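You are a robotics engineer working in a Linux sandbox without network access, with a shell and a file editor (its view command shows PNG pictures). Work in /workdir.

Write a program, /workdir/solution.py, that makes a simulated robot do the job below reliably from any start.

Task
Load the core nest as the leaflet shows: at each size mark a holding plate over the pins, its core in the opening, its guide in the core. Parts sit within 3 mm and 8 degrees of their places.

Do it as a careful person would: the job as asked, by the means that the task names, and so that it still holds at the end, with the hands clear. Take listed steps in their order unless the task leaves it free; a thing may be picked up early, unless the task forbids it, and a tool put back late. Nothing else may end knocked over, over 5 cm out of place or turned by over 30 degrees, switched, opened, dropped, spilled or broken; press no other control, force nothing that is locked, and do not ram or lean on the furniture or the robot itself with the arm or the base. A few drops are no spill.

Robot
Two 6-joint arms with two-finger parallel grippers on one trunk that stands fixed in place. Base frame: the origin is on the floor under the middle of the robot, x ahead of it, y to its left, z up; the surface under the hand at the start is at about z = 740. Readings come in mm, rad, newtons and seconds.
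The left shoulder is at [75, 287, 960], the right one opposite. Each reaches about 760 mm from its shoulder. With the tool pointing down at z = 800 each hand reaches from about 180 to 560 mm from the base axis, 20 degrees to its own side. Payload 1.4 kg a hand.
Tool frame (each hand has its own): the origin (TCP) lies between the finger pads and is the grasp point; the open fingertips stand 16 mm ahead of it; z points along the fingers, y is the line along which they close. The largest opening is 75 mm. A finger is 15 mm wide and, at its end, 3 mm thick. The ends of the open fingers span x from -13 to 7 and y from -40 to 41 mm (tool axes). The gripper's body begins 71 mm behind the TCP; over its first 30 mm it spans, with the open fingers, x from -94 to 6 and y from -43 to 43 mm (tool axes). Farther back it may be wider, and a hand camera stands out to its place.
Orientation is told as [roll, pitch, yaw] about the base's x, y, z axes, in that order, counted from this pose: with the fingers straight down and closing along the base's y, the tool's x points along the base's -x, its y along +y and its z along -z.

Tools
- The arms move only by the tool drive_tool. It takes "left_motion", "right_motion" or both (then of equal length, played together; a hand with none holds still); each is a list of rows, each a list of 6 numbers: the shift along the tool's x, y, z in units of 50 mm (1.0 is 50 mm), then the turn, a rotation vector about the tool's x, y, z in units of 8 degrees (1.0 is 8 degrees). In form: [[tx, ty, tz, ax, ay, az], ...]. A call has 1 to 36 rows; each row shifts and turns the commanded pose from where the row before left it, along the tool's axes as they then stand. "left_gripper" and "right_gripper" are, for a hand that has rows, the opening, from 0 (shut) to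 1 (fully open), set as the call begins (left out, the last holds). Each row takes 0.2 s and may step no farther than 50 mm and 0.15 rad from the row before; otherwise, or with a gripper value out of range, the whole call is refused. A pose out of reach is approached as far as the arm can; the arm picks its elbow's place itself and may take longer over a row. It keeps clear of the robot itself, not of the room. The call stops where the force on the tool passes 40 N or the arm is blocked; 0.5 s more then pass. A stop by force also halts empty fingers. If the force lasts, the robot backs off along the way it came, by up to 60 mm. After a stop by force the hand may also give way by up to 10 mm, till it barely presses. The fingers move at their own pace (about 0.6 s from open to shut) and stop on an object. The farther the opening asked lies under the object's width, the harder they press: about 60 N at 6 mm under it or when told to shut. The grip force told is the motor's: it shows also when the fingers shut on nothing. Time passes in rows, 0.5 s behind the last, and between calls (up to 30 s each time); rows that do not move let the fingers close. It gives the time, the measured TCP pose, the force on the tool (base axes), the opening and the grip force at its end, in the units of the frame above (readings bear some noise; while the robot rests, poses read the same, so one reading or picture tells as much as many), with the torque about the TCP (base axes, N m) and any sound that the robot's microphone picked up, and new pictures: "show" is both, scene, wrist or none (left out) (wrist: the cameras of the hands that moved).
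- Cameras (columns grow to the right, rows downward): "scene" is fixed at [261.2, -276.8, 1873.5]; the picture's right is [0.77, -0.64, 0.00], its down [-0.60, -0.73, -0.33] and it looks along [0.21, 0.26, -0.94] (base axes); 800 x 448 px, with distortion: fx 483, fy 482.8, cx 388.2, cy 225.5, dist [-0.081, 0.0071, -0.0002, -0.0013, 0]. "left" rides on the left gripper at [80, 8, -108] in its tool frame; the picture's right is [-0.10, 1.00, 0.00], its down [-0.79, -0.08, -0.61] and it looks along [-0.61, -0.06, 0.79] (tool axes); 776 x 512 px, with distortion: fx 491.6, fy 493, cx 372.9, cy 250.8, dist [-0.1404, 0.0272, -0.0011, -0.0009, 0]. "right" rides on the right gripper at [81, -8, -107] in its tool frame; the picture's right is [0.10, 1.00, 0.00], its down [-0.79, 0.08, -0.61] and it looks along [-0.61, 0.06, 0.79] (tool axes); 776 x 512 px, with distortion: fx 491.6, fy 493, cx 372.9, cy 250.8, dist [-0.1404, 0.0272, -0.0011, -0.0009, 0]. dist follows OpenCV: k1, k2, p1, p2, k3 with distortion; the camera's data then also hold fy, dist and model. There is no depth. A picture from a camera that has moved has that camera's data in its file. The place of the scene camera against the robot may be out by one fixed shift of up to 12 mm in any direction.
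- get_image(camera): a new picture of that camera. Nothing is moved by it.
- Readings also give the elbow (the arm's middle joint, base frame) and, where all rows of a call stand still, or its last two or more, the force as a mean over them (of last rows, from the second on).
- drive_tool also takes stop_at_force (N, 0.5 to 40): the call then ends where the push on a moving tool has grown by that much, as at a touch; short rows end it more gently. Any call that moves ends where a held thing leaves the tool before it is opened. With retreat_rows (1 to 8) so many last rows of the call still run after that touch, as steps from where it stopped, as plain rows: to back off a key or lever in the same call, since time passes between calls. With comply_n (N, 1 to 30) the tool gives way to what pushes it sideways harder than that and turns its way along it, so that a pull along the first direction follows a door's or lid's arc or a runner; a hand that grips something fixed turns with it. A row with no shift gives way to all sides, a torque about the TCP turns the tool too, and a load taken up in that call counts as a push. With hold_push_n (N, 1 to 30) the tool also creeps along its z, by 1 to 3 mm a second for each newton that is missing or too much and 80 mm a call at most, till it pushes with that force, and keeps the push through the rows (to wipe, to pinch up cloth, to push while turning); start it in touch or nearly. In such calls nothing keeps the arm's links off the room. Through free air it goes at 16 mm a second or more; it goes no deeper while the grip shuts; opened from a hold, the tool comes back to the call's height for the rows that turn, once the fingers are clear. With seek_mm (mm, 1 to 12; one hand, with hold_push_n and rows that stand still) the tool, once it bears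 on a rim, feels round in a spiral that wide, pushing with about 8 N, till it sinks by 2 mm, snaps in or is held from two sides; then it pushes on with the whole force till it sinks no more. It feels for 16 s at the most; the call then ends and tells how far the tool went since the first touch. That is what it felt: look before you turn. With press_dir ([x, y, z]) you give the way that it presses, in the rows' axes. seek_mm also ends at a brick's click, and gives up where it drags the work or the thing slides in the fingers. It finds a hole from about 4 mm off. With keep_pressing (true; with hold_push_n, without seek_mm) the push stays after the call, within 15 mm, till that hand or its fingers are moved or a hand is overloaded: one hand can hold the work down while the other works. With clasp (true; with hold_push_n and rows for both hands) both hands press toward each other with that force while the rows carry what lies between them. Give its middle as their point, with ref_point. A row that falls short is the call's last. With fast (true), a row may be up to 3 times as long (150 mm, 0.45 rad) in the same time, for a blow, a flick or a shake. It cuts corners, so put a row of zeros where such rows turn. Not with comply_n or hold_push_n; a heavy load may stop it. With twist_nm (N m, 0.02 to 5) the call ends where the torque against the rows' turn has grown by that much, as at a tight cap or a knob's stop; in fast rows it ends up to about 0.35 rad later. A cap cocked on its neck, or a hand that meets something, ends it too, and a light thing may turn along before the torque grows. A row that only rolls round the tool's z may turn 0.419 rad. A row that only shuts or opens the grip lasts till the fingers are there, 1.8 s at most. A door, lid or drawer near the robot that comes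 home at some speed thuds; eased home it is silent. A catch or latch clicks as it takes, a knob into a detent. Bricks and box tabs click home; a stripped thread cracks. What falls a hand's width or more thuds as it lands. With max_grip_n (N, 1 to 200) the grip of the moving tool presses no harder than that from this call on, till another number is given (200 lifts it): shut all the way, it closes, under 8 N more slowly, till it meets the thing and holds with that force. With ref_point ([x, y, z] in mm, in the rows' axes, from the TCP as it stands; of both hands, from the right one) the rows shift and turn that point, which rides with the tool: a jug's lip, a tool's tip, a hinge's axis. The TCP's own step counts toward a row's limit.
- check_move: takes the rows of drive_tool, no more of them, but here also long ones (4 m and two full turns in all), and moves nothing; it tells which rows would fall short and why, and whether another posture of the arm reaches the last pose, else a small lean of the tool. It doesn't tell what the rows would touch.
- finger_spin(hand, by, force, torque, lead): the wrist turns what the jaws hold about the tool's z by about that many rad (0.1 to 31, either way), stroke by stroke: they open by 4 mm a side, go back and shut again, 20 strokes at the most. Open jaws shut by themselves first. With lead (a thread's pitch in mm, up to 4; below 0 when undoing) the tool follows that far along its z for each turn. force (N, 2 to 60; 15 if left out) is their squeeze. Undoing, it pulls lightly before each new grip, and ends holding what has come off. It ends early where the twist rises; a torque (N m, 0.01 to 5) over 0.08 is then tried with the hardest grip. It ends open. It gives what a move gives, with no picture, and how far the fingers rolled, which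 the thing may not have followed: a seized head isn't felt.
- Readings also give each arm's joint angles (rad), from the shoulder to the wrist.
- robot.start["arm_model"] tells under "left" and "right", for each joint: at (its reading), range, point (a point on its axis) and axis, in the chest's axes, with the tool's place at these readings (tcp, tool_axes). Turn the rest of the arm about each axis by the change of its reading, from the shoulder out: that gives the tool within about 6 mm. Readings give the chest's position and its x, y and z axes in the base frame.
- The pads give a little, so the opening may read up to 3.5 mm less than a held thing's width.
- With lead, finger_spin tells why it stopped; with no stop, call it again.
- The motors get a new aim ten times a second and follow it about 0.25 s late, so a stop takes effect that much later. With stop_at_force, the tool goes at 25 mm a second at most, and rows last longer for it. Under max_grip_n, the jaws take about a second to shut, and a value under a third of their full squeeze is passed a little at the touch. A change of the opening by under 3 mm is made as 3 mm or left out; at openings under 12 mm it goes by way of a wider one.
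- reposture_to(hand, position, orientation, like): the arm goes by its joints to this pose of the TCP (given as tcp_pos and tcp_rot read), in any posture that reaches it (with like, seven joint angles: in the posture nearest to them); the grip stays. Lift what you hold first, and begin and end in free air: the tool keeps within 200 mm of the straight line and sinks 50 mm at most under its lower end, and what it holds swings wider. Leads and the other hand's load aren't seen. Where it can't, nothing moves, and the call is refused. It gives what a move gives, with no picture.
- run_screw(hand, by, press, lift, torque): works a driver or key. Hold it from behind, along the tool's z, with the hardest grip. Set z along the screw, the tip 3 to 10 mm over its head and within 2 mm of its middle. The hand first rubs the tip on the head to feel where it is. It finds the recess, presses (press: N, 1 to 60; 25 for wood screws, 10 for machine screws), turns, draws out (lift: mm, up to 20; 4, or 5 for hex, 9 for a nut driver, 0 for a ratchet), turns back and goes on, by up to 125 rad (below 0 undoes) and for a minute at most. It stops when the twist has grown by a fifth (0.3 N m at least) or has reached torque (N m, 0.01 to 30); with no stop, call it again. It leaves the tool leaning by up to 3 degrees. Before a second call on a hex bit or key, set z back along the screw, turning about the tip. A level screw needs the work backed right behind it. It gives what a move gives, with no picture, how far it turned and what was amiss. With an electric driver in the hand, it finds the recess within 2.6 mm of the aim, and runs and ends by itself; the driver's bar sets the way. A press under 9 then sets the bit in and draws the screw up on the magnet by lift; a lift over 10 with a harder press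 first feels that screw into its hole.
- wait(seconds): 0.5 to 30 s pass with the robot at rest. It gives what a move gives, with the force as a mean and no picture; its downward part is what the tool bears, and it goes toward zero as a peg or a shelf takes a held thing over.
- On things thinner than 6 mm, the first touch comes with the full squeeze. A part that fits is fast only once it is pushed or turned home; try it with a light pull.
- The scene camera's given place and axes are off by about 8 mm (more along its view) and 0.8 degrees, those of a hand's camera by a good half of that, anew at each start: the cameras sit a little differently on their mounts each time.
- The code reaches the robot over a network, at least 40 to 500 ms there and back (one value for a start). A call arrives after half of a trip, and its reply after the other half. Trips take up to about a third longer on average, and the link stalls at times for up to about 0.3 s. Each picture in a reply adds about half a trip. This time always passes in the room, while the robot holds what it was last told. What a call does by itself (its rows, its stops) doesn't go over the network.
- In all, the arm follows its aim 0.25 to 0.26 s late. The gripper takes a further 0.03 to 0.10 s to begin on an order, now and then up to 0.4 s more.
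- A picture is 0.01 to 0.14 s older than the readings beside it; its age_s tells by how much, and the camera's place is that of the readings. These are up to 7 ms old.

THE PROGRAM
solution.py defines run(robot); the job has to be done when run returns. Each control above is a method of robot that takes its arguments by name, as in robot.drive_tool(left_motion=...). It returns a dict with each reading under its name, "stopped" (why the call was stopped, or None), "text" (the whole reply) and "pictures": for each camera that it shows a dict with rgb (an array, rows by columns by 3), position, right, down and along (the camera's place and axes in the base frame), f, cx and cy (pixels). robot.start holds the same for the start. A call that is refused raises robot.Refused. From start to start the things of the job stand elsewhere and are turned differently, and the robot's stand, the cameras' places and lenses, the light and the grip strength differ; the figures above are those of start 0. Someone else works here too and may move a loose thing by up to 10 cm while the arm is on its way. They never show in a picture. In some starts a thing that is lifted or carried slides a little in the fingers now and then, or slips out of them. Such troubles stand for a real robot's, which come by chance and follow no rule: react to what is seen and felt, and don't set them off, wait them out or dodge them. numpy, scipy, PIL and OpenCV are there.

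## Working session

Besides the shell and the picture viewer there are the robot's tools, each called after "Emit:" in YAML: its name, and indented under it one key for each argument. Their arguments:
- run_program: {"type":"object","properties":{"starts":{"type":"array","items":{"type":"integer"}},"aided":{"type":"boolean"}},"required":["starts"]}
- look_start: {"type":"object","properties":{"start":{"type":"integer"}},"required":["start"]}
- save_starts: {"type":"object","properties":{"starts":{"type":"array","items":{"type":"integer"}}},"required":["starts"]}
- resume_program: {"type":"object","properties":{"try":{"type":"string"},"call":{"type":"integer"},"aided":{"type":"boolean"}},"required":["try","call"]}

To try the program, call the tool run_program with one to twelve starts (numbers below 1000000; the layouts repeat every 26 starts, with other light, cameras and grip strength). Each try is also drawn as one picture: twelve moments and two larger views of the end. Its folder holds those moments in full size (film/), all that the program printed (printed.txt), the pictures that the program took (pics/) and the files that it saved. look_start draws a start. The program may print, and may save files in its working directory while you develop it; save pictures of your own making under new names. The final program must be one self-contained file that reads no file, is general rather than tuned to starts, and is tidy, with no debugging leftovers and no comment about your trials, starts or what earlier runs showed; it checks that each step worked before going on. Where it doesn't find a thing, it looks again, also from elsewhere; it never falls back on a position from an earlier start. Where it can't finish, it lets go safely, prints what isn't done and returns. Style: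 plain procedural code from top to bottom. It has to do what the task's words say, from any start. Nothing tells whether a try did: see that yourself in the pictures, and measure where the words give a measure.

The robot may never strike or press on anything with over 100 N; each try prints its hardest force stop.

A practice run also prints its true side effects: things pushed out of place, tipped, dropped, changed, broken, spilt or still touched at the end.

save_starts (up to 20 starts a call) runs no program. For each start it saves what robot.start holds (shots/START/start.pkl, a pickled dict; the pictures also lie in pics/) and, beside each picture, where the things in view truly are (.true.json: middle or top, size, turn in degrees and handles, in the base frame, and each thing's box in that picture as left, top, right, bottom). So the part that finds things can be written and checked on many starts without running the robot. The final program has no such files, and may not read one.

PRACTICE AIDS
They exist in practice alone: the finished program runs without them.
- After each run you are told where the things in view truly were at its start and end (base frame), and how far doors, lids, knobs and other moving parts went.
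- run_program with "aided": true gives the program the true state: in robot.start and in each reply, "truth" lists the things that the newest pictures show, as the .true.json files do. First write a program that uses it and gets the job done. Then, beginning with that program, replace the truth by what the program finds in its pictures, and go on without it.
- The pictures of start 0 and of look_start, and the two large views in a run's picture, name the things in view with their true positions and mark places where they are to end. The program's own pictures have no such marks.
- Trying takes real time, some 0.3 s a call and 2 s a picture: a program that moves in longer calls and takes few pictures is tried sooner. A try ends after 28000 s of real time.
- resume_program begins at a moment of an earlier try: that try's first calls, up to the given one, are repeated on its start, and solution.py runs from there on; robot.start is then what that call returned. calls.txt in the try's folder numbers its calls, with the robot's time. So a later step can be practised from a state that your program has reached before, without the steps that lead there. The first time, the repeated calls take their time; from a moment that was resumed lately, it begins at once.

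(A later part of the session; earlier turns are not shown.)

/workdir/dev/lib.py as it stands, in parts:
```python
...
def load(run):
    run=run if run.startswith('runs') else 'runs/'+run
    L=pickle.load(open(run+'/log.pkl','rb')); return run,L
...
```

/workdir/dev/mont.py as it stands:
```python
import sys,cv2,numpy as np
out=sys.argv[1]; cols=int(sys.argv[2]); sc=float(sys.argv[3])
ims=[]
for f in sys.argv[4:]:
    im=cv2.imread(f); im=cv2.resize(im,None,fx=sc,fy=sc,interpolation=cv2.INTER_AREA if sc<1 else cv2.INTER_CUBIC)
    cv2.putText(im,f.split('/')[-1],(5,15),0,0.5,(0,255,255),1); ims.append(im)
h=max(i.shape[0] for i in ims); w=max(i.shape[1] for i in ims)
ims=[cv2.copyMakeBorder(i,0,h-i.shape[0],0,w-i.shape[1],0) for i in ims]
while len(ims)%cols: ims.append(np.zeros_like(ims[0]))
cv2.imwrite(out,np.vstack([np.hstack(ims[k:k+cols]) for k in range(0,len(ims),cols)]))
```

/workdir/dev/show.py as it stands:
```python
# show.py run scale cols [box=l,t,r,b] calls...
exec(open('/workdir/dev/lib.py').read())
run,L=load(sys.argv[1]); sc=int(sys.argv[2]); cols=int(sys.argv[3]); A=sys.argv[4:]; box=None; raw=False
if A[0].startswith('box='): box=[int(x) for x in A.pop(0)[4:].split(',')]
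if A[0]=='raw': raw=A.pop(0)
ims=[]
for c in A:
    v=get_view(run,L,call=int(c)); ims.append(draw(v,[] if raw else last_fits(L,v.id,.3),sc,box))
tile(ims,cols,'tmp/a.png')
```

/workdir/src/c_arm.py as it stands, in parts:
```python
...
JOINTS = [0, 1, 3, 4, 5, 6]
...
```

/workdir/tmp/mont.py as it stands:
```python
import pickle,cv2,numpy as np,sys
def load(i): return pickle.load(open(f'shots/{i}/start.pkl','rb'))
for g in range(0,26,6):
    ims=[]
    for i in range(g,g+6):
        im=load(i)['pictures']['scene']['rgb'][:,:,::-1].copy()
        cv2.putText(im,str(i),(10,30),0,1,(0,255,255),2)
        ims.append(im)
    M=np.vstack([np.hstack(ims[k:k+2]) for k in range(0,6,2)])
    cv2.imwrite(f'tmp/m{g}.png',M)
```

```bash
cd /workdir; cat > dev/calls.py <<'E'
exec(open('/workdir/dev/lib.py').read())
run,L=load(sys.argv[1]); a,b=int(sys.argv[2]),int(sys.argv[3])
for l in L:
    if l[0]=='call' and a<=l[1]<=b:
        kw,r=l[3],l[4]; h='left' if any(k.startswith('left') for k in kw) or kw.get('hand',kw.get('camera'))=='left' else 'right'
        if h+'_tcp_pos' not in r: print(l[1],l[2]); continue
        rows=np.array(kw.get(h+'_motion',[[0]*6]))
        print(l[1],l[2][:5],h[0],'%.1f'%r['time'],len(rows),rows.sum(0)*[50,50,50,8,8,8],'g',None if h+'_gripper' not in kw else round(kw[h+'_gripper']*75,1),'->',np.array(r[h+'_tcp_pos']),np.degrees(r[h+'_tcp_rot']),'q',[round(x,2) for x in np.array(r[h+'_joint angles'])[JOINTS].tolist()],'w',r[h+'_width'],'F',r[h+'_wrist_force'],[x for x in r['text'].split('\n') if not x.startswith(('left','right','chest','time'))])
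E
python3 dev/calls.py 011_start7 53 58; python3 dev/calls.py 011_start7 90 96;  python3 dev/calls.py 011_start4 119 126; python3 dev/show.py 011_start7 1 2 55 96; cp tmp/a.png tmp/b.png;  python3 dev/show.py 011_start4 1 2 96 97 111 126; python3 dev/mont.py tmp/c.png 1 1 tmp/a.png tmp/b.png
```

```text
53 drive r 156.8 3 [0. 0. 0. 0. 0. 0.] g 0.0 -> [314.7  92.9 757.4] [  0.2   0.1 152. ] q [1.09, 0.98, 1.28, 0.89, 1.57, -1.56] w 25.9 F [0.7, 1.3, 3.0] []
54 drive r 158.4 5 [ -0.1 -10.1 -46.2   2.2   0.   -0. ] g None -> [307.5  82.2 768.6] [  3.2  -0.4 152. ] q [1.09, 0.96, 1.26, 0.97, 1.56, -1.56] w 25.9 F [-0.6, 1.6, -5.8] []
55 drive r 163.5 21 [224.9 -26.3 -32.4  -3.    0.9  61.1] g None -> [433.4 -76.6 818.8] [ 8.4  1.2 92. ] q [0.6, 1.0, 1.0, 1.28, 1.51, -1.01] w 25.9 F [-7.5, -1.4, -4.1] []
56 drive r 166.8 12 [  0.1 -33.1  -9.1   9.2  -0.8   0.1] g None -> [434.5 -77.1 817.6] [ 7.2  1.1 91.7] q [0.6, 0.98, 1.03, 1.24, 1.52, -1.0] w 25.9 F [-9.2, 0.5, -3.7] []
57 drive r 169.2 8 [ -0.4 -32.6   8.3   6.6   0.3   0.4] g None -> [436.1 -77.1 817.4] [ 7.3  1.6 91.6] q [0.6, 1.0, 1.01, 1.26, 1.52, -1.0] w 25.9 F [-19.1, -4.0, -1.0] []
58 drive r 173.5 17 [  3.1 -19.   25.2   6.5   0.3   0.2] g None -> [436.7 -77.5 810.1] [ 5.2  2.8 91.7] q [0.61, 0.98, 1.06, 1.2, 1.56, -0.98] w 25.9 F [-15.9, 5.1, 9.2] []
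90 drive r 255.3 35 [  68.4 -278.8   92.9   19.6   -8.6  125.5] g 56.0 -> [ 577.9 -504.4  813.3] [ -1.4 -23.8 -33.6] q [-0.36, 1.08, 0.87, 0.79, 1.69, 0.21] w 55.9 F [-2.2, 0.6, 0.7] []
91 drive r 256.8 3 [21.  -0.5 26.3  0.5  1.4  0.5] g None -> [ 571.2 -501.5  783.8] [ -1.5 -22.9 -34. ] q [-0.36, 1.09, 0.96, 0.71, 1.69, 0.22] w 55.9 F [1.6, -0.5, 1.0] []
92 drive r 258.0 2 [-8.4  6.9 -5.7 -0.4 -1.1 -0.4] g None -> [ 576.9 -500.5  786.5] [ -1.2 -23.5 -34.3] q [-0.35, 1.1, 0.93, 0.72, 1.69, 0.23] w 55.9 F [-0.3, -0.1, 0.3] []
93 drive r 259.5 3 [11.7 -0.3 17.2  0.   0.4 -1.1] g None -> [ 574.3 -499.5  769.4] [ -1.7 -23.4 -33.4] q [-0.35, 1.11, 0.97, 0.67, 1.69, 0.21] w 55.9 F [-5.1, 1.0, 1.5] []
94 drive r 260.7 2 [-7.1  3.9 -4.8 -0.9 -0.5  1.1] g None -> [ 579.1 -499.5  774.9] [ -1.  -23.8 -34. ] q [-0.35, 1.12, 0.94, 0.68, 1.69, 0.22] w 55.9 F [-0.9, 0.5, 0.0] []
95 drive r 262.1 3 [0. 0. 0. 0. 0. 0.] g 0.0 -> [ 578.9 -499.9  774.9] [ -1.1 -23.8 -34. ] q [-0.35, 1.12, 0.94, 0.68, 1.69, 0.22] w 41.6 F [-4.9, 1.2, -0.9] []
96 drive r 263.6 4 [-22.5   1.  -38.5  -0.4  -1.7   0.2] g None -> [ 571.6 -496.9  788.6] [ -1.6 -21.7 -33.9] q [-0.35, 1.1, 0.91, 0.77, 1.69, 0.23] w 41.6 F [-0.7, -1.4, -3.4] []
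119 drive r 323.0 13 [ -87.4 -113.5  123.6   -6.4  -22.8  -36.5] g 72.0 -> [ 605.  -421.4  822.8] [ -4.8 -25.5  34.9] q [-0.25, 1.06, 0.87, 0.85, 1.3, -0.79] w 72.2 F [-5.6, 1.2, 0.0] []
120 drive r 324.7 4 [18.3  2.8 31.4 -1.1  0.8  0.4] g None -> [ 604.1 -423.8  786.9] [ -3.7 -25.2  34.8] q [-0.25, 1.12, 0.89, 0.78, 1.29, -0.8] w 72.2 F [-7.2, 2.5, 0.5] []
121 drive r 326.1 3 [-21.8  -9.  -18.7   2.9  -1.8  -0.6] g None -> [ 611.1 -423.9  796.1] [ -5.1 -25.8  35. ] q [-0.25, 1.11, 0.87, 0.79, 1.3, -0.79] w 72.2 F [-0.2, 0.0, -0.3] []
122 drive r 327.6 3 [18.3 16.2 17.9 -3.6  2.3  0.2] g None -> [ 603.6 -419.7  787.5] [ -3.2 -24.8  34.6] q [-0.25, 1.12, 0.88, 0.8, 1.29, -0.79] w 72.2 F [5.7, -1.3, -0.6] []
123 drive r 329.0 3 [ 1.  -5.6 11.3  2.  -0.7  0.1] g None -> [ 608.8 -422.4  775.5] [ -4.7 -25.4  34.8] q [-0.25, 1.14, 0.91, 0.73, 1.3, -0.78] w 72.2 F [-1.8, 0.5, 1.1] []
124 drive r 330.2 3 [-16.8  -5.5 -17.2   0.7  -2.1  -1.4] g None -> [ 611.5 -420.8  784.2] [ -5.  -26.1  35.6] q [-0.24, 1.12, 0.9, 0.75, 1.29, -0.79] w 72.2 F [-1.9, -1.0, -1.1] []
125 drive r 331.7 3 [0. 0. 0. 0. 0. 0.] g 0.0 -> [ 611.9 -420.   787.2] [ -5.  -26.1  35.6] q [-0.24, 1.12, 0.89, 0.76, 1.29, -0.79] w 57.7 F [4.3, -0.9, -0.6] []
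126 drive r 332.8 2 [-12.3  -1.9 -25.2   0.    0.    0. ] g None -> [ 600.1 -417.8  792.7] [ -2.6 -24.1  34.6] q [-0.24, 1.11, 0.87, 0.83, 1.29, -0.79] w 57.7 F [-6.2, 1.0, -4.8] []
```

View /workdir/tmp/a.png

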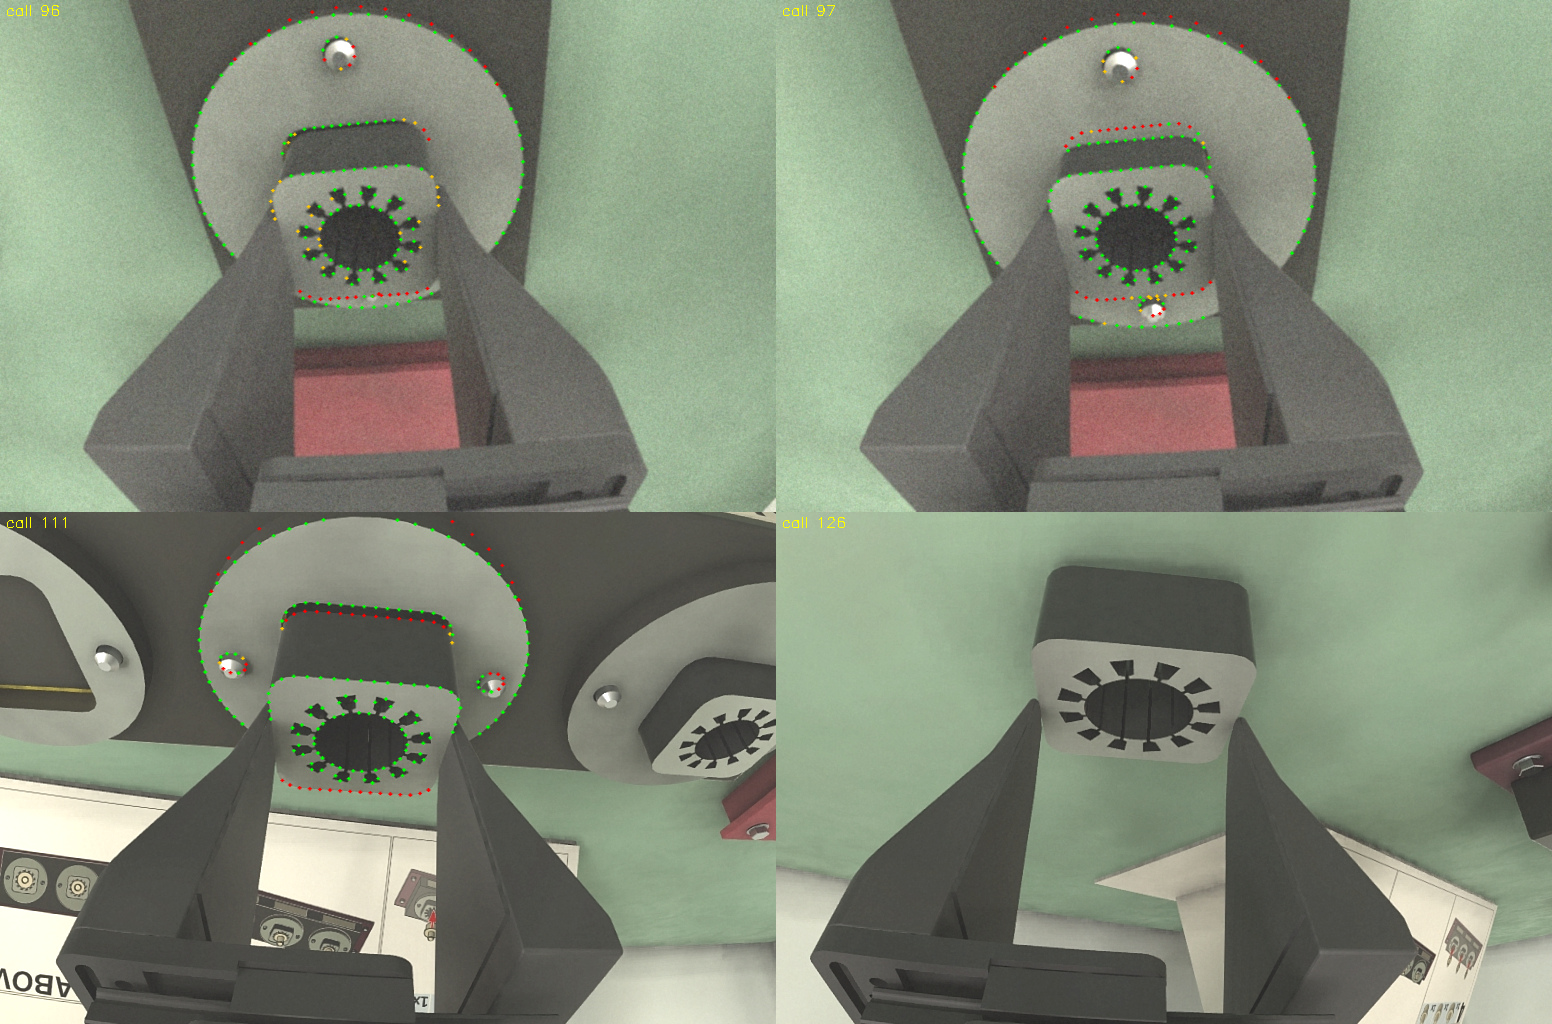

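```bash
cd /workdir; ls; wc -l src/*.py dev/*.py; cat src/a_geometry.py
```

```text
dev
pics
runs
shots
solution.py
src
start0
tmp
  286 src/a_geometry.py
  206 src/b_vision.py
  158 src/c_arm.py
  235 src/d_room.py
  101 src/e_plan.py
   92 src/f_skills.py
   48 dev/base.py
    8 dev/calls.py
   49 dev/debug.py
   34 dev/e1.py
   29 dev/e2.py
   43 dev/e3.py
   37 dev/lib.py
   10 dev/mont.py
    9 dev/show.py
   85 dev/vis.py
   33 dev/x1.py
   25 dev/x2.py
   13 dev/x3.py
   58 dev/x4.py
 1559 total
"""Loads the core nest: three holding plates, then their cores, then their guides.

The hand cameras do the measuring. Edge models of the nest and the parts are fitted to the
pictures; the nest serves to calibrate both arms, and a held part is steered onto its seat by
seeing the two in one picture. Lengths are in mm, angles in rad, poses are 4 x 4 matrices.
"""
from types import SimpleNamespace

import cv2
import numpy as np
from scipy.optimize import least_squares
from scipy.spatial.transform import Rotation

DEG = np.pi / 180
HANDS = ("left", "right")
SIZES = ("small", "medium", "large")
KINDS = ("plate", "core", "guide")
NEST = ("nest", 1)  # a thing's name is (kind, size)

# The nest's origin is the middle of its top, with x from the small mark to the large one.
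# A part's origin is the middle of its underside; a plate's x runs through its pin holes.
NEST_TOP = 782.0
NEST_HEIGHT = 42.0
STAND_HEIGHT = 28.0
PITCH = 126.0
PIN_X, PIN_HEIGHT = 42.0, 15.0
PLATE_RADIUS = 52.0
CORE_HALF = (21.0, 25.0, 29.0)
BORE = (10.85, 13.35, 15.85)
SLOT_END = (16.4, 19.9, 23.4)
FLANGE = (14.0, 16.5, 19.0)
PLAY = 0.38
STEM_RADIUS = 8.0
HEIGHT = {"plate": 10.0, "core": 26.0, "guide": 44.0}
FACE_Z = {"plate": 10.0, "core": 26.0, "guide": 24.0}  # the widest face that looks up
SEAT_Z = {"plate": 0.0, "core": 0.0, "guide": 6.0}
RIM_Z = {"plate": PIN_HEIGHT, "core": 10.0, "guide": 26.0}
TURNS = {"plate": 2, "core": 4, "guide": 24}  # ways round in which a part fits

# The gripper, in the tool frame.
DOWN = np.diag([-1.0, 1.0, -1.0])
TIP = np.array([0.5, 0.0, 16.0])
FULL_OPENING = 75.0
FINGER_Z = (-58.0, -35.0, -8.0, 16.0)
FINGER_BACK = (-90.0, -60.0, -28.0, -6.0)
FINGER_THICKNESS = (28.0, 18.5, 7.0, 2.8)


# ---------------------------------------------------------------- poses

def pose(rotation=np.eye(3), position=(0, 0, 0)):
    T = np.eye(4)
    T[:3, :3], T[:3, 3] = rotation, position
    return T


def rot(vector):
    return cv2.Rodrigues(np.asarray(vector, float))[0]


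def rotvec(R):
    return Rotation.from_matrix(R).as_rotvec()


def inv(T):
    return pose(T[:3, :3].T, -T[:3, :3].T @ T[:3, 3])


def apply(T, points):
    return points @ T[:3, :3].T + T[:3, 3]


def shift(x=0.0, y=0.0, z=0.0):
    return pose(position=(x, y, z))


def flat(position, yaw=0.0):
    return pose(rot([0, 0, yaw]), position)


def twist(x):
    """The pose with the rotation vector x[:3] and the position x[3:]."""
    return pose(rot(x[:3]), x[3:6])


def untwist(T):
    return np.r_[rotvec(T[:3, :3]), T[:3, 3]]


def yaw_of(T):
    return np.arctan2(T[1, 0] - T[0, 1], T[0, 0] + T[1, 1])


def tilt_of(T):
    return np.arccos(np.clip(T[2, 2], -1, 1))


def wrap(angle, period=2 * np.pi):
    return (angle + period / 2) % period - period / 2


def tool_axes(yaw, lean=0.0):
    """Fingers down, then leaning ahead, then turned about the vertical."""
    return rot([0, 0, yaw]) @ rot([0, -lean, 0]) @ DOWN


def grid(*axes):
    return np.stack(np.meshgrid(*axes, indexing="ij"), -1).reshape(-1, len(axes)).astype(float)


# ---------------------------------------------------------------- shapes
# An edge point is a row: place (3), tangent (3), direction of the darker side (3, zero if
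# unknown), and a flag for the middle of a yellow line.

def edge_rows(places, tangents, darker=0.0, yellow=0.0):
    rows = np.zeros((len(places), 10))
    rows[:, :3], rows[:, 3:6], rows[:, 6:9], rows[:, 9] = places, tangents, darker, yellow
    return rows


def level_curve(places, normals, z, darker, yellow=0.0):
    """Edge points from complex places and outward normals; darker is 1 outside, -1 inside."""
    outward = np.c_[normals.real, normals.imag, np.zeros(len(places))]
    return edge_rows(np.c_[places.real, places.imag, np.full(len(places), z)],
                     np.cross([0, 0, 1], outward), darker * outward, yellow)


def arc(radius, z, angles, darker=0, x=0.0):
    normals = np.exp(1j * np.asarray(angles))
    return level_curve(x + radius * normals, normals, z, darker)


def circle(radius, z, count, darker=0, x=0.0):
    return arc(radius, z, np.arange(count) * 2 * np.pi / count, darker, x)


def rounded_square(half, radius, z, darker=0, x=0.0, yellow=0.0):
    along = np.linspace(-0.9, 0.9, 10) * (half - radius)
    corner = np.exp(1j * (np.arange(4) + 0.5) * np.pi / 8)
    quarters = 1j ** np.arange(4)[:, None]
    places = np.r_[half + 1j * along, (half - radius) * (1 + 1j) + radius * corner] * quarters
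    normals = np.r_[np.ones(10), corner] * quarters
    return level_curve(x + places.ravel(), normals.ravel(), z, darker, yellow)


def line(start, end, count, darker=0.0):
    start, end = np.array(start, float), np.array(end, float)
    places = start + (np.arange(count)[:, None] + 0.5) / count * (end - start)
    return edge_rows(places, (end - start) / np.linalg.norm(end - start), darker)


def nest_edges(eye):
    edges = []
    for side in (-1, 1):  # the top's edges count where the camera sees no side face below them
        if side * eye[1] < 50:
            edges.append(line((-186, side * 59.6, -0.3), (186, side * 59.6, -0.3), 40, (0, -side, 0)))
        if side * eye[0] < 150:
            edges.append(line((side * 186.3, -58, -0.3), (side * 186.3, 58, -0.3), 8, (-side, 0, 0)))
    for size in range(3):
        x = (size - 1) * PITCH
        edges.append(rounded_square(CORE_HALF[size] - 0.6, 7.8, 0.4, x=x, yellow=1))
        for z, side in ((-4.6, 1), (-27.2, -1)):
            edges.append(line((x - 42, -60.8, z), (x + 42, -60.8, z), 7, (0, 0, side)))
            end = x + 42.4 * side
            edges.append(line((end, -60.8, -5), (end, -60.8, -27), 4, (side, 0, 0)))
    return edges


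def plate_edges(size):
    half = CORE_HALF[size] + PLAY
    return [circle(PLATE_RADIUS, 10, 72, 1), rounded_square(half, 8.9, 10, -1),
            circle(4.3, 10, 10, -1, PIN_X), circle(4.3, 10, 10, -1, -PIN_X)]


def core_edges(size):
    teeth = np.arange(12) * 30 * DEG
    edges = [rounded_square(CORE_HALF[size], 8.5, 26, 1),
             arc(BORE[size], 26, np.r_[teeth - 0.1, teeth + 0.1], -1),
             arc(SLOT_END[size], 26, teeth + 15 * DEG, -1)]
    for side in (-1, 1):
        outward = np.exp(1j * (teeth + (15 + 7 * side) * DEG))
        edges.append(level_curve((SLOT_END[size] - 2) * outward, 1j * outward, 26, -side))
    return edges


def guide_edges(size, eye):
    toward = np.arctan2(eye[1], eye[0])
    body = BORE[size] - PLAY
    edges = [circle(body, 0, 48), circle(FLANGE[size], 23.8, 48),
             arc(7.0, 44, toward + np.pi + np.linspace(-0.7, 0.7, 6))]
    for radius, low, high, count in ((body, 1, 19, 9), (STEM_RADIUS, 26, 42, 6)):
        graze = np.arccos(min(1.0, radius / (np.hypot(*eye[:2]) + 1e-6)))
        for angle in (toward - graze, toward + graze):
            x, y = radius * np.cos(angle), radius * np.sin(angle)
            edges.append(line((x, y, low), (x, y, high), count))
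    return edges


def edges_of(name, eye, with_foot=False):
    """The edge points of a thing for a camera at eye, all in the thing's own frame."""
    kind, size = name
    if kind == "nest":
        edges = nest_edges(eye)
    elif kind == "plate":
        edges = plate_edges(size) + with_foot * [circle(PLATE_RADIUS, 0, 48, -1)]
    elif kind == "core":
        edges = core_edges(size) + with_foot * [rounded_square(CORE_HALF[size], 8.5, 0, -1)]
    else:
        edges = guide_edges(size, eye)
    return np.vstack(edges)


def finger_edges(opening):
    """The outline of the two fingers' ends as their own camera sees it."""
    edges = []
    for side in (-1, 1):
        y, inward = side * opening / 2, (0, -side, 0)
        edges += [line((6.8, y + side * 2.8, 15), (6.5, y + side * 6.6, -5), 12, inward),
                  line((6.2, y + side * 7.5, -10), (5.8, y + side * 16.1, -30), 10, inward),
                  line((6.5, y + side * 0.3, 16), (6.5, y + side * 1.5, 16), 4, (0, 0, -1)),
                  line((-7.0, y, 14), (-26.1, y, -10), 14, (0, side, 0)),
                  line((4.0, y, 16), (-4.7, y, 16), 4, (0, side, 0))]
    return np.vstack(edges)


def prism(outline_distance, z, low, high):
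    vertical = np.maximum(low - z, z - high)
    inside = np.minimum(np.maximum(outline_distance, vertical), 0)
    return inside + np.hypot(np.maximum(outline_distance, 0), np.maximum(vertical, 0))


def box_distance(x, y, half_x, half_y, radius=0.0):
    return prism(np.abs(x) - half_x + radius, y, radius - half_y, half_y - radius) - radius


def distance_to(name, points):
    """The distance of points from a thing (negative inside), in the thing's own frame."""
    kind, size = name
    x, y, z = np.moveaxis(points, -1, 0)
    radial, half = np.hypot(x, y), CORE_HALF[size]
    if kind == "plate":
        opening = box_distance(x, y, half + PLAY, half + PLAY, 8.9)
        return prism(np.maximum(radial - PLATE_RADIUS, -opening), z, 0, 10)
    if kind == "core":
        return prism(np.maximum(box_distance(x, y, half, half, 8.5), BORE[size] - radial), z, 0, 26)
    if kind == "guide":
        return np.min([prism(radial - BORE[size] + PLAY, z, 0, 20),
                       prism(radial - FLANGE[size], z, 20, 23.8),
                       prism(radial - STEM_RADIUS, z, 20, 43)], axis=0)
    pin = np.abs(np.abs(x) - PITCH * (np.abs(x) > PITCH / 2)) - PIN_X
    return np.min([prism(box_distance(x, y, 186.5, 60), z, -30, 0),
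                   prism(box_distance(x, y, 214, 66), z, -NEST_HEIGHT, -30),
                   prism(np.hypot(pin, y) - 4, z, 0, PIN_HEIGHT)], axis=0)


def inside_gripper(points, opening, margin):
    x, y, z = np.moveaxis(points, -1, 0)
    beyond = np.abs(y) - opening / 2
    finger = ((z < 16 + margin) & (z > -58) & (x < 6.5 + margin) & (beyond > -margin)
              & (x > np.interp(z, FINGER_Z, FINGER_BACK) - margin)
              & (beyond < np.interp(z, FINGER_Z, FINGER_THICKNESS) + margin))
    return finger | ((z < -53) & (x < 9) & (x > -94) & (np.abs(y) < 70))


def gripper_points(opening):
    """Points spread over the fingers, the body, the wrist and the camera."""
    z, across, out, side = grid(np.linspace(-58, 16, 16), np.linspace(0, 1, 5), (0, 1), (-1, 1)).T
    thickness = np.interp(z, FINGER_Z, FINGER_THICKNESS)
    fingers = np.c_[6.5 + across * (np.interp(z, FINGER_Z, FINGER_BACK) - 6.5),
                    side * (opening / 2 + out * thickness), z]
    half = max(45.0, opening / 2 + 28)
    body = grid(np.linspace(-94, 8, 6), np.linspace(-half, half, 7), (-60, -80, -100))
    wrist = grid((-85, -44, -3), (-40, 0, 40), (-130, -170, -210))
    camera = grid((30, 50, 68, 80, 94), (-20, 0, 20), (-120, -96))
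    return np.vstack([fingers, body, wrist, camera])


def part_points(name):
    """Points spread over a part's outside."""
    kind, size = name
    if kind == "core":
        rings = [rounded_square(CORE_HALF[size], 8.5, z)[::2] for z in (0, 26)]
    else:
        radius = PLATE_RADIUS if kind == "plate" else FLANGE[size]
        rings = [circle(radius, z, 24) for z in (0, HEIGHT[kind] / 2, HEIGHT[kind])]
    return np.vstack(rings)[:, :3]
```

```bash
cd /workdir; cat src/b_vision.py src/c_arm.py
```

```text
# ---------------------------------------------------------------- pictures

EDGE_CONTRAST = 0.035  # the weakest edge that counts, as a share of the picture's brightness
RESTING = np.array([0.7 * DEG, 0.7 * DEG, 20 * DEG, 20, 20, 3])  # how far a fit may stray
LOOSE = np.array([6 * DEG, 6 * DEG, 20 * DEG, 30, 30, 20])


def make_view(picture, tool, mount, opening):
    """A picture made ready for fitting, with the poses of its tool and its camera."""
    rgb = picture["rgb"].astype(np.float32)
    rgb = cv2.GaussianBlur(rgb / np.percentile(rgb[::4, ::4], 80), (0, 0), 0.8)
    yellow = cv2.GaussianBlur(rgb[..., 0] + rgb[..., 1] - 2 * rgb[..., 2], (0, 0), 0.7)
    yellow = cv2.morphologyEx(yellow, cv2.MORPH_TOPHAT, np.ones((13, 13), np.uint8))
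    return SimpleNamespace(picture=picture, rgb=rgb, yellow=yellow, fields={}, tool=tool,
                           camera=tool @ mount, opening=opening)


def project(view, points):
    p = view.picture
    local = apply(inv(view.camera), points)
    depth = np.maximum(local[..., 2], 1e-3)
    x, y = np.clip(local[..., 0] / depth, -1.5, 1.5), np.clip(local[..., 1] / depth, -1.5, 1.5)
    k1, k2, p1, p2, k3 = p["dist"]
    r2 = x * x + y * y
    scale = 1 + r2 * (k1 + r2 * (k2 + r2 * k3))
    return np.stack([p["cx"] + p["f"] * (x * scale + 2 * p1 * x * y + p2 * (r2 + 2 * x * x)),
                     p["cy"] + p["fy"] * (y * scale + p1 * (r2 + 2 * y * y) + 2 * p2 * x * y)], -1)


def on_plane(view, pixels, z):
    """Where the rays through these pixels meet the level z."""
    p = view.picture
    matrix = np.array([[p["f"], 0, p["cx"]], [0, p["fy"], p["cy"]], [0, 0, 1]])
    rays = cv2.undistortPoints(pixels.reshape(-1, 1, 2), matrix, np.array(p["dist"]))[:, 0]
    rays = np.c_[rays, np.ones(len(rays))] @ view.camera[:3, :3].T
    eye = view.camera[:3, 3]
    return eye + rays * ((z - eye[2]) / np.minimum(rays[:, 2:], -1e-3))


def sample(image, pixels):
    pixels = pixels.astype(np.float32)
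    pieces = np.array_split(pixels, len(pixels) // 30000 + 1)
    return np.concatenate([cv2.remap(image, piece, None, cv2.INTER_LINEAR) for piece in pieces])


def in_frame(view, pixels, border=6):
    rows, columns = view.yellow.shape
    return ((pixels > border) & (pixels < (columns - border, rows - border))).all(-1)


def visible_edges(view, name, T, things, with_foot=False):
    """The edge points of a thing at T that neither it, the gripper nor other things hide."""
    eye = view.camera[:3, 3]
    edges = edges_of(name, apply(inv(T), eye), with_foot)
    edges = edges[in_frame(view, project(view, apply(T, edges[:, :3])))]
    places = apply(T, edges[:, :3])[:, None]
    rays = eye - places
    length = np.linalg.norm(rays, axis=2, keepdims=True)
    near_eye = eye - rays / length * np.minimum(np.arange(60, 220, 2.0)[:, None], length)
    hidden = inside_gripper(apply(inv(view.tool), near_eye), view.opening, 1.2).any(1)
    near_place = places + rays / length * np.geomspace(1.5, 130, 36)[:, None]
    hidden |= (distance_to(name, apply(inv(T), near_place)) < -0.2).any(1)
    for other, where in things.items():
        if other != name and (other == NEST or np.linalg.norm(where[:3, 3] - T[:3, 3]) < 330):
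            slack = -2.5 if other == NEST and name[0] != "nest" else 0.3
            hidden |= (distance_to(other, apply(inv(where), near_place)) < slack).any(1)
    return edges[~hidden]


def image_normals(view, places, tangents):
    pixels = project(view, places)
    along = project(view, places + 0.05 * tangents) - pixels
    normals = np.stack([along[..., 1], -along[..., 0]], -1)
    return pixels, normals / (np.linalg.norm(normals, axis=-1, keepdims=True) + 1e-12)


def measure_edges(view, T, edges, reach):
    """For each edge point: its pixel, its normal, how far off an edge is, whether there is one."""
    places = apply(T, edges[:, :3])
    pixels, normals = image_normals(view, places, edges[:, 3:6] @ T[:3, :3].T)
    darker = project(view, places + 0.05 * edges[:, 6:9] @ T[:3, :3].T) - pixels
    darker = np.sign((darker * normals).sum(1))[:, None]
    steps = np.arange(-reach - 4, reach + 4.1, 0.5)
    across = pixels[:, None] + steps[:, None] * normals[:, None]
    along = (normals[:, ::-1] * (-1, 1))[:, None]
    colour = sum(sample(view.rgb, across + k * along) for k in (-1.5, 0, 1.5)) / 3
    change = colour[:, 5:-9] - colour[:, 9:-5]
    strength = np.sqrt((change ** 2).mean(2))
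    strength *= darker * change.mean(2) > -0.5 * strength
    yellow = cv2.GaussianBlur(sample(view.yellow, across), (15, 1), 3.5)[:, 7:-7] / 4
    strength = np.where(edges[:, 9:] > 0, yellow, strength)
    before, here, after = strength[:, :-2], strength[:, 1:-1], strength[:, 2:]
    peak = (here >= before) & (here > after) & (here > EDGE_CONTRAST) & (before * after > 0)
    offsets = steps[8:-8] + 0.25 * (before - after) / np.minimum(before - 2 * here + after, -1e-9)
    merit = np.log(np.clip(here, 1e-3, 6 * EDGE_CONTRAST)) - np.abs(steps[8:-8]) / reach
    best = np.arange(len(edges)), np.where(peak, merit, -np.inf).argmax(1)
    return pixels, normals, np.where(peak[best], offsets[best], 0), peak[best]


def fit_edges(view, edges, T, prior, spread, reaches):
    """Moves T till its edges lie on the picture's. Gives it and the share of edges that do."""
    stiffness = np.diag(1 / spread ** 2)
    for reach in reaches:
        pixels, normals, offsets, found = measure_edges(view, T, edges, reach)
        slopes = np.stack([((project(view, apply(T @ twist(d), edges[:, :3])) - pixels)
                            * normals).sum(1) * 1e4 for d in np.eye(6) * 1e-4], 1)
        strayed, step = untwist(inv(prior) @ T), np.zeros(6)
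        for scale in np.array([1.0, 0.6, 0.4, 0.3, 0.25, 0.25]) * reach:
            weights = found / (1 + ((offsets - slopes @ step) / scale) ** 2) ** 2
            weighted = slopes.T * weights / (0.3 * reach) ** 2
            step = np.linalg.solve(weighted @ slopes + stiffness,
                                   weighted @ offsets - stiffness @ strayed)
        T = T @ twist(step)
    return T, np.mean(found & (np.abs(offsets - slopes @ step) < 0.7))


def fit_thing(view, name, T, things, spread=RESTING, with_foot=True, reach=8, prior=None):
    """Fits a thing's edges from the pose T on. Gives its pose, its quality and its edge count."""
    prior = T if prior is None else prior
    for reaches in ((reach, 0.6 * reach, 4), (3, 2, 2)):
        edges = visible_edges(view, name, T, things, with_foot)
        if len(edges) < 25:
            return SimpleNamespace(pose=T, quality=0.0, count=0)
        T, quality = fit_edges(view, edges, T, prior, spread, np.round(reaches))
    return SimpleNamespace(pose=T, quality=quality, count=len(edges))


def direction_field(view, yellow, blur):
    """For each pixel, the direction of the edges around it, as a vector of twice their angle."""
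    if (yellow, blur) not in view.fields:
        image = view.yellow[..., None] / 4 if yellow else view.rgb
        dy, dx = np.gradient(image, axis=(0, 1))
        xx, xy, yy = (cv2.GaussianBlur(product.mean(2), (0, 0), 1.0)
                      for product in (dx * dx, dx * dy, dy * dy))
        field = np.dstack([xx - yy, 2 * xy]) / (xx + yy + (0.6 * EDGE_CONTRAST) ** 2)[..., None]
        view.fields[yellow, blur] = cv2.GaussianBlur(field, (0, 0), blur)
    return view.fields[yellow, blur]


def agreement(view, edges, T, shifts, blur):
    """How well the picture's edges agree with a thing's, for each shift of the pose T."""
    places = apply(T, edges[:, :3]) + shifts[:, None]
    pixels, normals = image_normals(view, places, edges[:, 3:6] @ T[:3, :3].T)
    field = sample(direction_field(view, False, blur), pixels)
    if edges[:, 9].any():
        field = np.where(edges[:, 9:] > 0, sample(direction_field(view, True, blur), pixels), field / 3)
    nx, ny = normals[..., 0], normals[..., 1]
    return (field[..., 0] * (nx * nx - ny * ny) + field[..., 1] * 2 * nx * ny).mean(1)


def best_match(view, name, poses, shifts, things, blur=2.0):
    """Of these poses with these shifts, the one at which a thing agrees best with the picture."""
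    best, best_pose = -np.inf, poses[0]
    for T in poses:
        edges = visible_edges(view, name, T, things, True)
        if len(edges) >= 20:
            scores = agreement(view, edges[::len(edges) // 60 + 1], T, shifts, blur)
            if scores.max() > best:
                best, best_pose = scores.max(), shift(*shifts[scores.argmax()]) @ T
    return best_pose


def level_shifts(span, step):
    steps = np.arange(-span, span + 0.1, step)
    return grid(steps, steps, [0])


def likeness(view, name, places):
    """How much the picture at these places looks like the middle of a part's top face."""
    kind, size = name
    if kind == "plate":
        return agreement(view, circle(PLATE_RADIUS, 0, 20), pose(), places, 2.0)
    if kind == "guide":
        red, green, blue = sample(view.rgb, project(view, places)[:, None])[:, 0].T
        cream = (red > 0.98 * green) & (red < 1.4 * green) & (green > 1.05 * blue) & (red > 0.6)
        return cream * agreement(view, circle(FLANGE[size], 0, 20), pose(), places, 2.0)
    brightness = np.log(view.rgb.mean(2) + 0.05)
    bore, ring = (sample(brightness, project(view, places[:, None] + circle(radius, 0, 12)[:, :3]))
                  for radius in (0.65 * BORE[size], (SLOT_END[size] + CORE_HALF[size]) / 2))
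    return np.percentile(ring, 20, axis=1) - np.percentile(bore, 80, axis=1)


def likely_spots(view, name, z, count):
    """The likeliest places for a part that stands on the level z."""
    height = FACE_Z[name[0]]
    rows, columns = (np.arange(0, n, 3) for n in view.yellow.shape)
    places = on_plane(view, grid(rows, columns)[:, ::-1].copy(), z + height)
    near = np.linalg.norm(places - view.camera[:3, 3], axis=1) < 620
    scores = np.zeros(len(places), np.float32)
    if near.any():
        scores[near] = likeness(view, name, places[near])
    image = scores.reshape(len(rows), len(columns))
    peaks = np.flatnonzero((image == cv2.dilate(image, np.ones((9, 9)))) & (image > 0.1))
    return places[peaks[np.argsort(-scores[peaks])[:count]]] - (0, 0, height)


def fit_upright(view, name, place, things):
    """Fits a part that stands near this place, turned any way."""
    kind = name[0]
    yaws = [0.0] if kind == "guide" else np.arange(0, 2 * np.pi / TURNS[kind], 7.5 * DEG)
    others = {other: T for other, T in things.items()
              if other == NEST or np.linalg.norm(T[:2, 3] - place[:2]) > 15 or other[0] != kind}
    T = best_match(view, name, [flat(place, yaw) for yaw in yaws], level_shifts(4.5, 1.5), {})
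    return fit_thing(view, name, T, others, reach=6)


# ---------------------------------------------------------------- arms

JOINTS = [0, 1, 3, 4, 5, 6]
FRICTION = np.array([4, 15, 10, 6, 5.5, 5.5]) * 1e-3  # how far each joint trails its command
LEAST_ELBOW = 0.45
ROW_UNITS = np.array([8 * DEG] * 3 + [50.0] * 3)


def nearest_rotation(columns):
    u, _, vt = np.linalg.svd(np.array(columns, float).T)
    return u @ vt


def about(axis, point, angle):
    R = rot(axis * angle)
    return pose(R, point - R @ point)


def angle_about(axis, start, end):
    sine = np.linalg.det([axis, start, end])
    return np.arctan2(sine, start @ end - (start @ axis) * (end @ axis))


def read_pose(reply, hand):
    turn = Rotation.from_euler("xyz", reply[hand + "_tcp_rot"]).as_matrix()
    return pose(turn @ DOWN, reply[hand + "_tcp_pos"])


def make_arm(robot, hand):
    start, model = robot.start, robot.start["arm_model"][hand]
    at, limits, points, axes = (np.array(model[key], float)[JOINTS]
                                for key in ("at", "range", "point", "axis"))
    axes /= np.linalg.norm(axes, axis=1, keepdims=True)
    points += start["chest position"]
    points[4] = points[5] + axes[5] * ((points[4] - points[5]) @ axes[5])  # the wrist's centre
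    tool = pose(nearest_rotation(model["tool_axes"]), np.add(model["tcp"], start["chest position"]))
    picture = start["pictures"][hand]
    camera = pose(nearest_rotation([picture[key] for key in ("right", "down", "along")]),
                  picture["position"])
    arm = SimpleNamespace(robot=robot, hand=hand, at=at, limits=limits, points=points, axes=axes,
                          tool=tool, mount=inv(read_pose(start, hand)) @ camera,
                          errors=np.zeros(14), sightings=[], held=None, in_hand=None,
                          heading=np.zeros(6), lost_track=True)
    take_readings(arm, start)
    arm.goal = arm.joints
    return arm


def forward(arm, joints):
    """The tool's pose, as the robot would read it, at these joint angles."""
    T = np.eye(4)
    for axis, point, angle in zip(arm.axes, arm.points, joints - arm.at):
        T = T @ about(axis, point, angle)
    return T @ arm.tool


def inverse(arm, T, least_elbow=0.0):
    """The joint angles for a pose; for one too far out, those of the nearest with its axes."""
    up, pitch, _, _, side, roll = arm.axes
    foot, shoulder, elbow, wrist, centre, _ = arm.points
    move = T @ inv(arm.tool)
    swing = angle_about(up, centre - foot, apply(move, centre) - foot)
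    move = about(up, foot, -swing) @ move
    along = move[:3, :3] @ roll
    square = angle_about(side, roll, pitch)
    sway = square - np.sign(square) * np.arccos(np.clip(pitch @ along, -1, 1))
    slope = angle_about(pitch, rot(side * sway) @ roll, along)
    spin = roll @ rotvec(rot(-side * sway) @ rot(-pitch * slope) @ move[:3, :3])
    target = apply(move, centre) - rot(pitch * slope) @ (centre - wrist) - shoulder
    upper, fore = elbow - shoulder, wrist - elbow
    cosine = (target @ target - upper @ upper - fore @ fore) / 2
    cosine /= np.linalg.norm(upper) * np.linalg.norm(fore)
    bend = np.arccos(np.clip(cosine, -1, 1)) - angle_about(pitch, upper, fore)
    bend = max(bend, least_elbow - arm.at[2])
    lift = angle_about(pitch, upper + rot(pitch * bend) @ fore, target)
    return wrap(arm.at + (swing, lift, bend, slope - lift - bend, sway, spin))


def corrections(errors):
    """An arm's errors as the pose of its base, its joints' offsets and the pose of its tool."""
    return flat(errors[:3], errors[3]), np.r_[0, errors[4:8], 0], twist(errors[8:])


def tool_pose(arm, joints=None, errors=None):
    """Where the tool truly is."""
    base, offsets, end = corrections(arm.errors if errors is None else errors)
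    return base @ forward(arm, (arm.joints if joints is None else joints) + offsets) @ end


def joints_for(arm, T):
    """The joint angles that bring the tool truly to T."""
    base, offsets, end = corrections(arm.errors)
    return inverse(arm, inv(base) @ T @ inv(end), LEAST_ELBOW + offsets[2]) - offsets


def strain(arm, T):
    """How near to its joints' limits a pose brings an arm; infinite if it is out of reach."""
    joints = joints_for(arm, T)
    room = np.minimum(joints - arm.limits[:, 0], arm.limits[:, 1] - joints)
    room[2] = min(room[2], joints[2] - LEAST_ELBOW - 0.3)
    return np.inf if room.min() < 0.06 else np.sum(1 / (room + 0.3))


def take_readings(arm, reply):
    arm.reply = reply
    arm.joints = inverse(arm, read_pose(reply, arm.hand))
    arm.opening = reply[arm.hand + "_width"]


def rows_through(arm, commands, pace):
    """The rows of drive_tool that lead from the first of these joint angles through the others."""
    rows, here = [], forward(arm, commands[0])
    most = pace * np.array([0.07, 0.07, 0.07, 26.0, 26.0, 26.0])
    for start, end in zip(commands, commands[1:]):
        poses = [forward(arm, joints) for joints in np.linspace(start, end, 5)]
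        longest = max(np.abs(untwist(inv(a) @ b) / most).max() for a, b in zip(poses, poses[1:]))
        for joints in np.linspace(start, end, int(4 * longest) + 2)[1:]:
            step = np.round(untwist(inv(here) @ forward(arm, joints)) / ROW_UNITS, 3)
            rows.append(np.roll(step, 3).tolist())
            here = here @ twist(step * ROW_UNITS)
    return rows


def command_afresh(arm):
    """Tells the arm outright where to be, so that the rows that follow start from a known pose."""
    arm.goal, arm.heading = arm.joints, np.zeros(6)
    T = forward(arm, arm.goal)
    turn = Rotation.from_matrix(T[:3, :3] @ DOWN).as_euler("xyz")
    take_readings(arm, arm.robot.reposture_to(hand=arm.hand, position=T[:3, 3].tolist(),
                                              orientation=turn.tolist(),
                                              like=arm.reply[arm.hand + "_joint angles"]))
    arm.lost_track = False


def drive(arm, path, opening=None, look=False, pace=1.0, **options):
    """Moves an arm through these joint angles, leading each joint by its friction."""
    commands = [arm.goal + FRICTION * arm.heading]
    for joints in path:
        joints = np.clip(joints, arm.limits[:, 0] + 0.03, arm.limits[:, 1] - 0.03)
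        heading = np.where(np.abs(joints - arm.goal) > 1e-3, np.sign(joints - arm.goal), arm.heading)
        if (heading != arm.heading).any():
            commands.append(arm.goal + FRICTION * heading)
        commands.append(joints + FRICTION * heading)
        arm.goal, arm.heading = joints, heading
    rows = rows_through(arm, commands, pace)
    for first in range(0, len(rows), 36):
        call = {arm.hand + "_motion": rows[first:first + 36], **options}
        if opening is not None:
            call[arm.hand + "_gripper"] = float(np.clip(opening / FULL_OPENING, 0, 1))
        if look and first + 36 >= len(rows):
            call["show"] = "wrist"
        take_readings(arm, arm.robot.drive_tool(**call))
        if arm.reply["stopped"]:
            arm.goal, arm.heading, arm.lost_track = arm.joints, np.zeros(6), True
            return False
    return True
```

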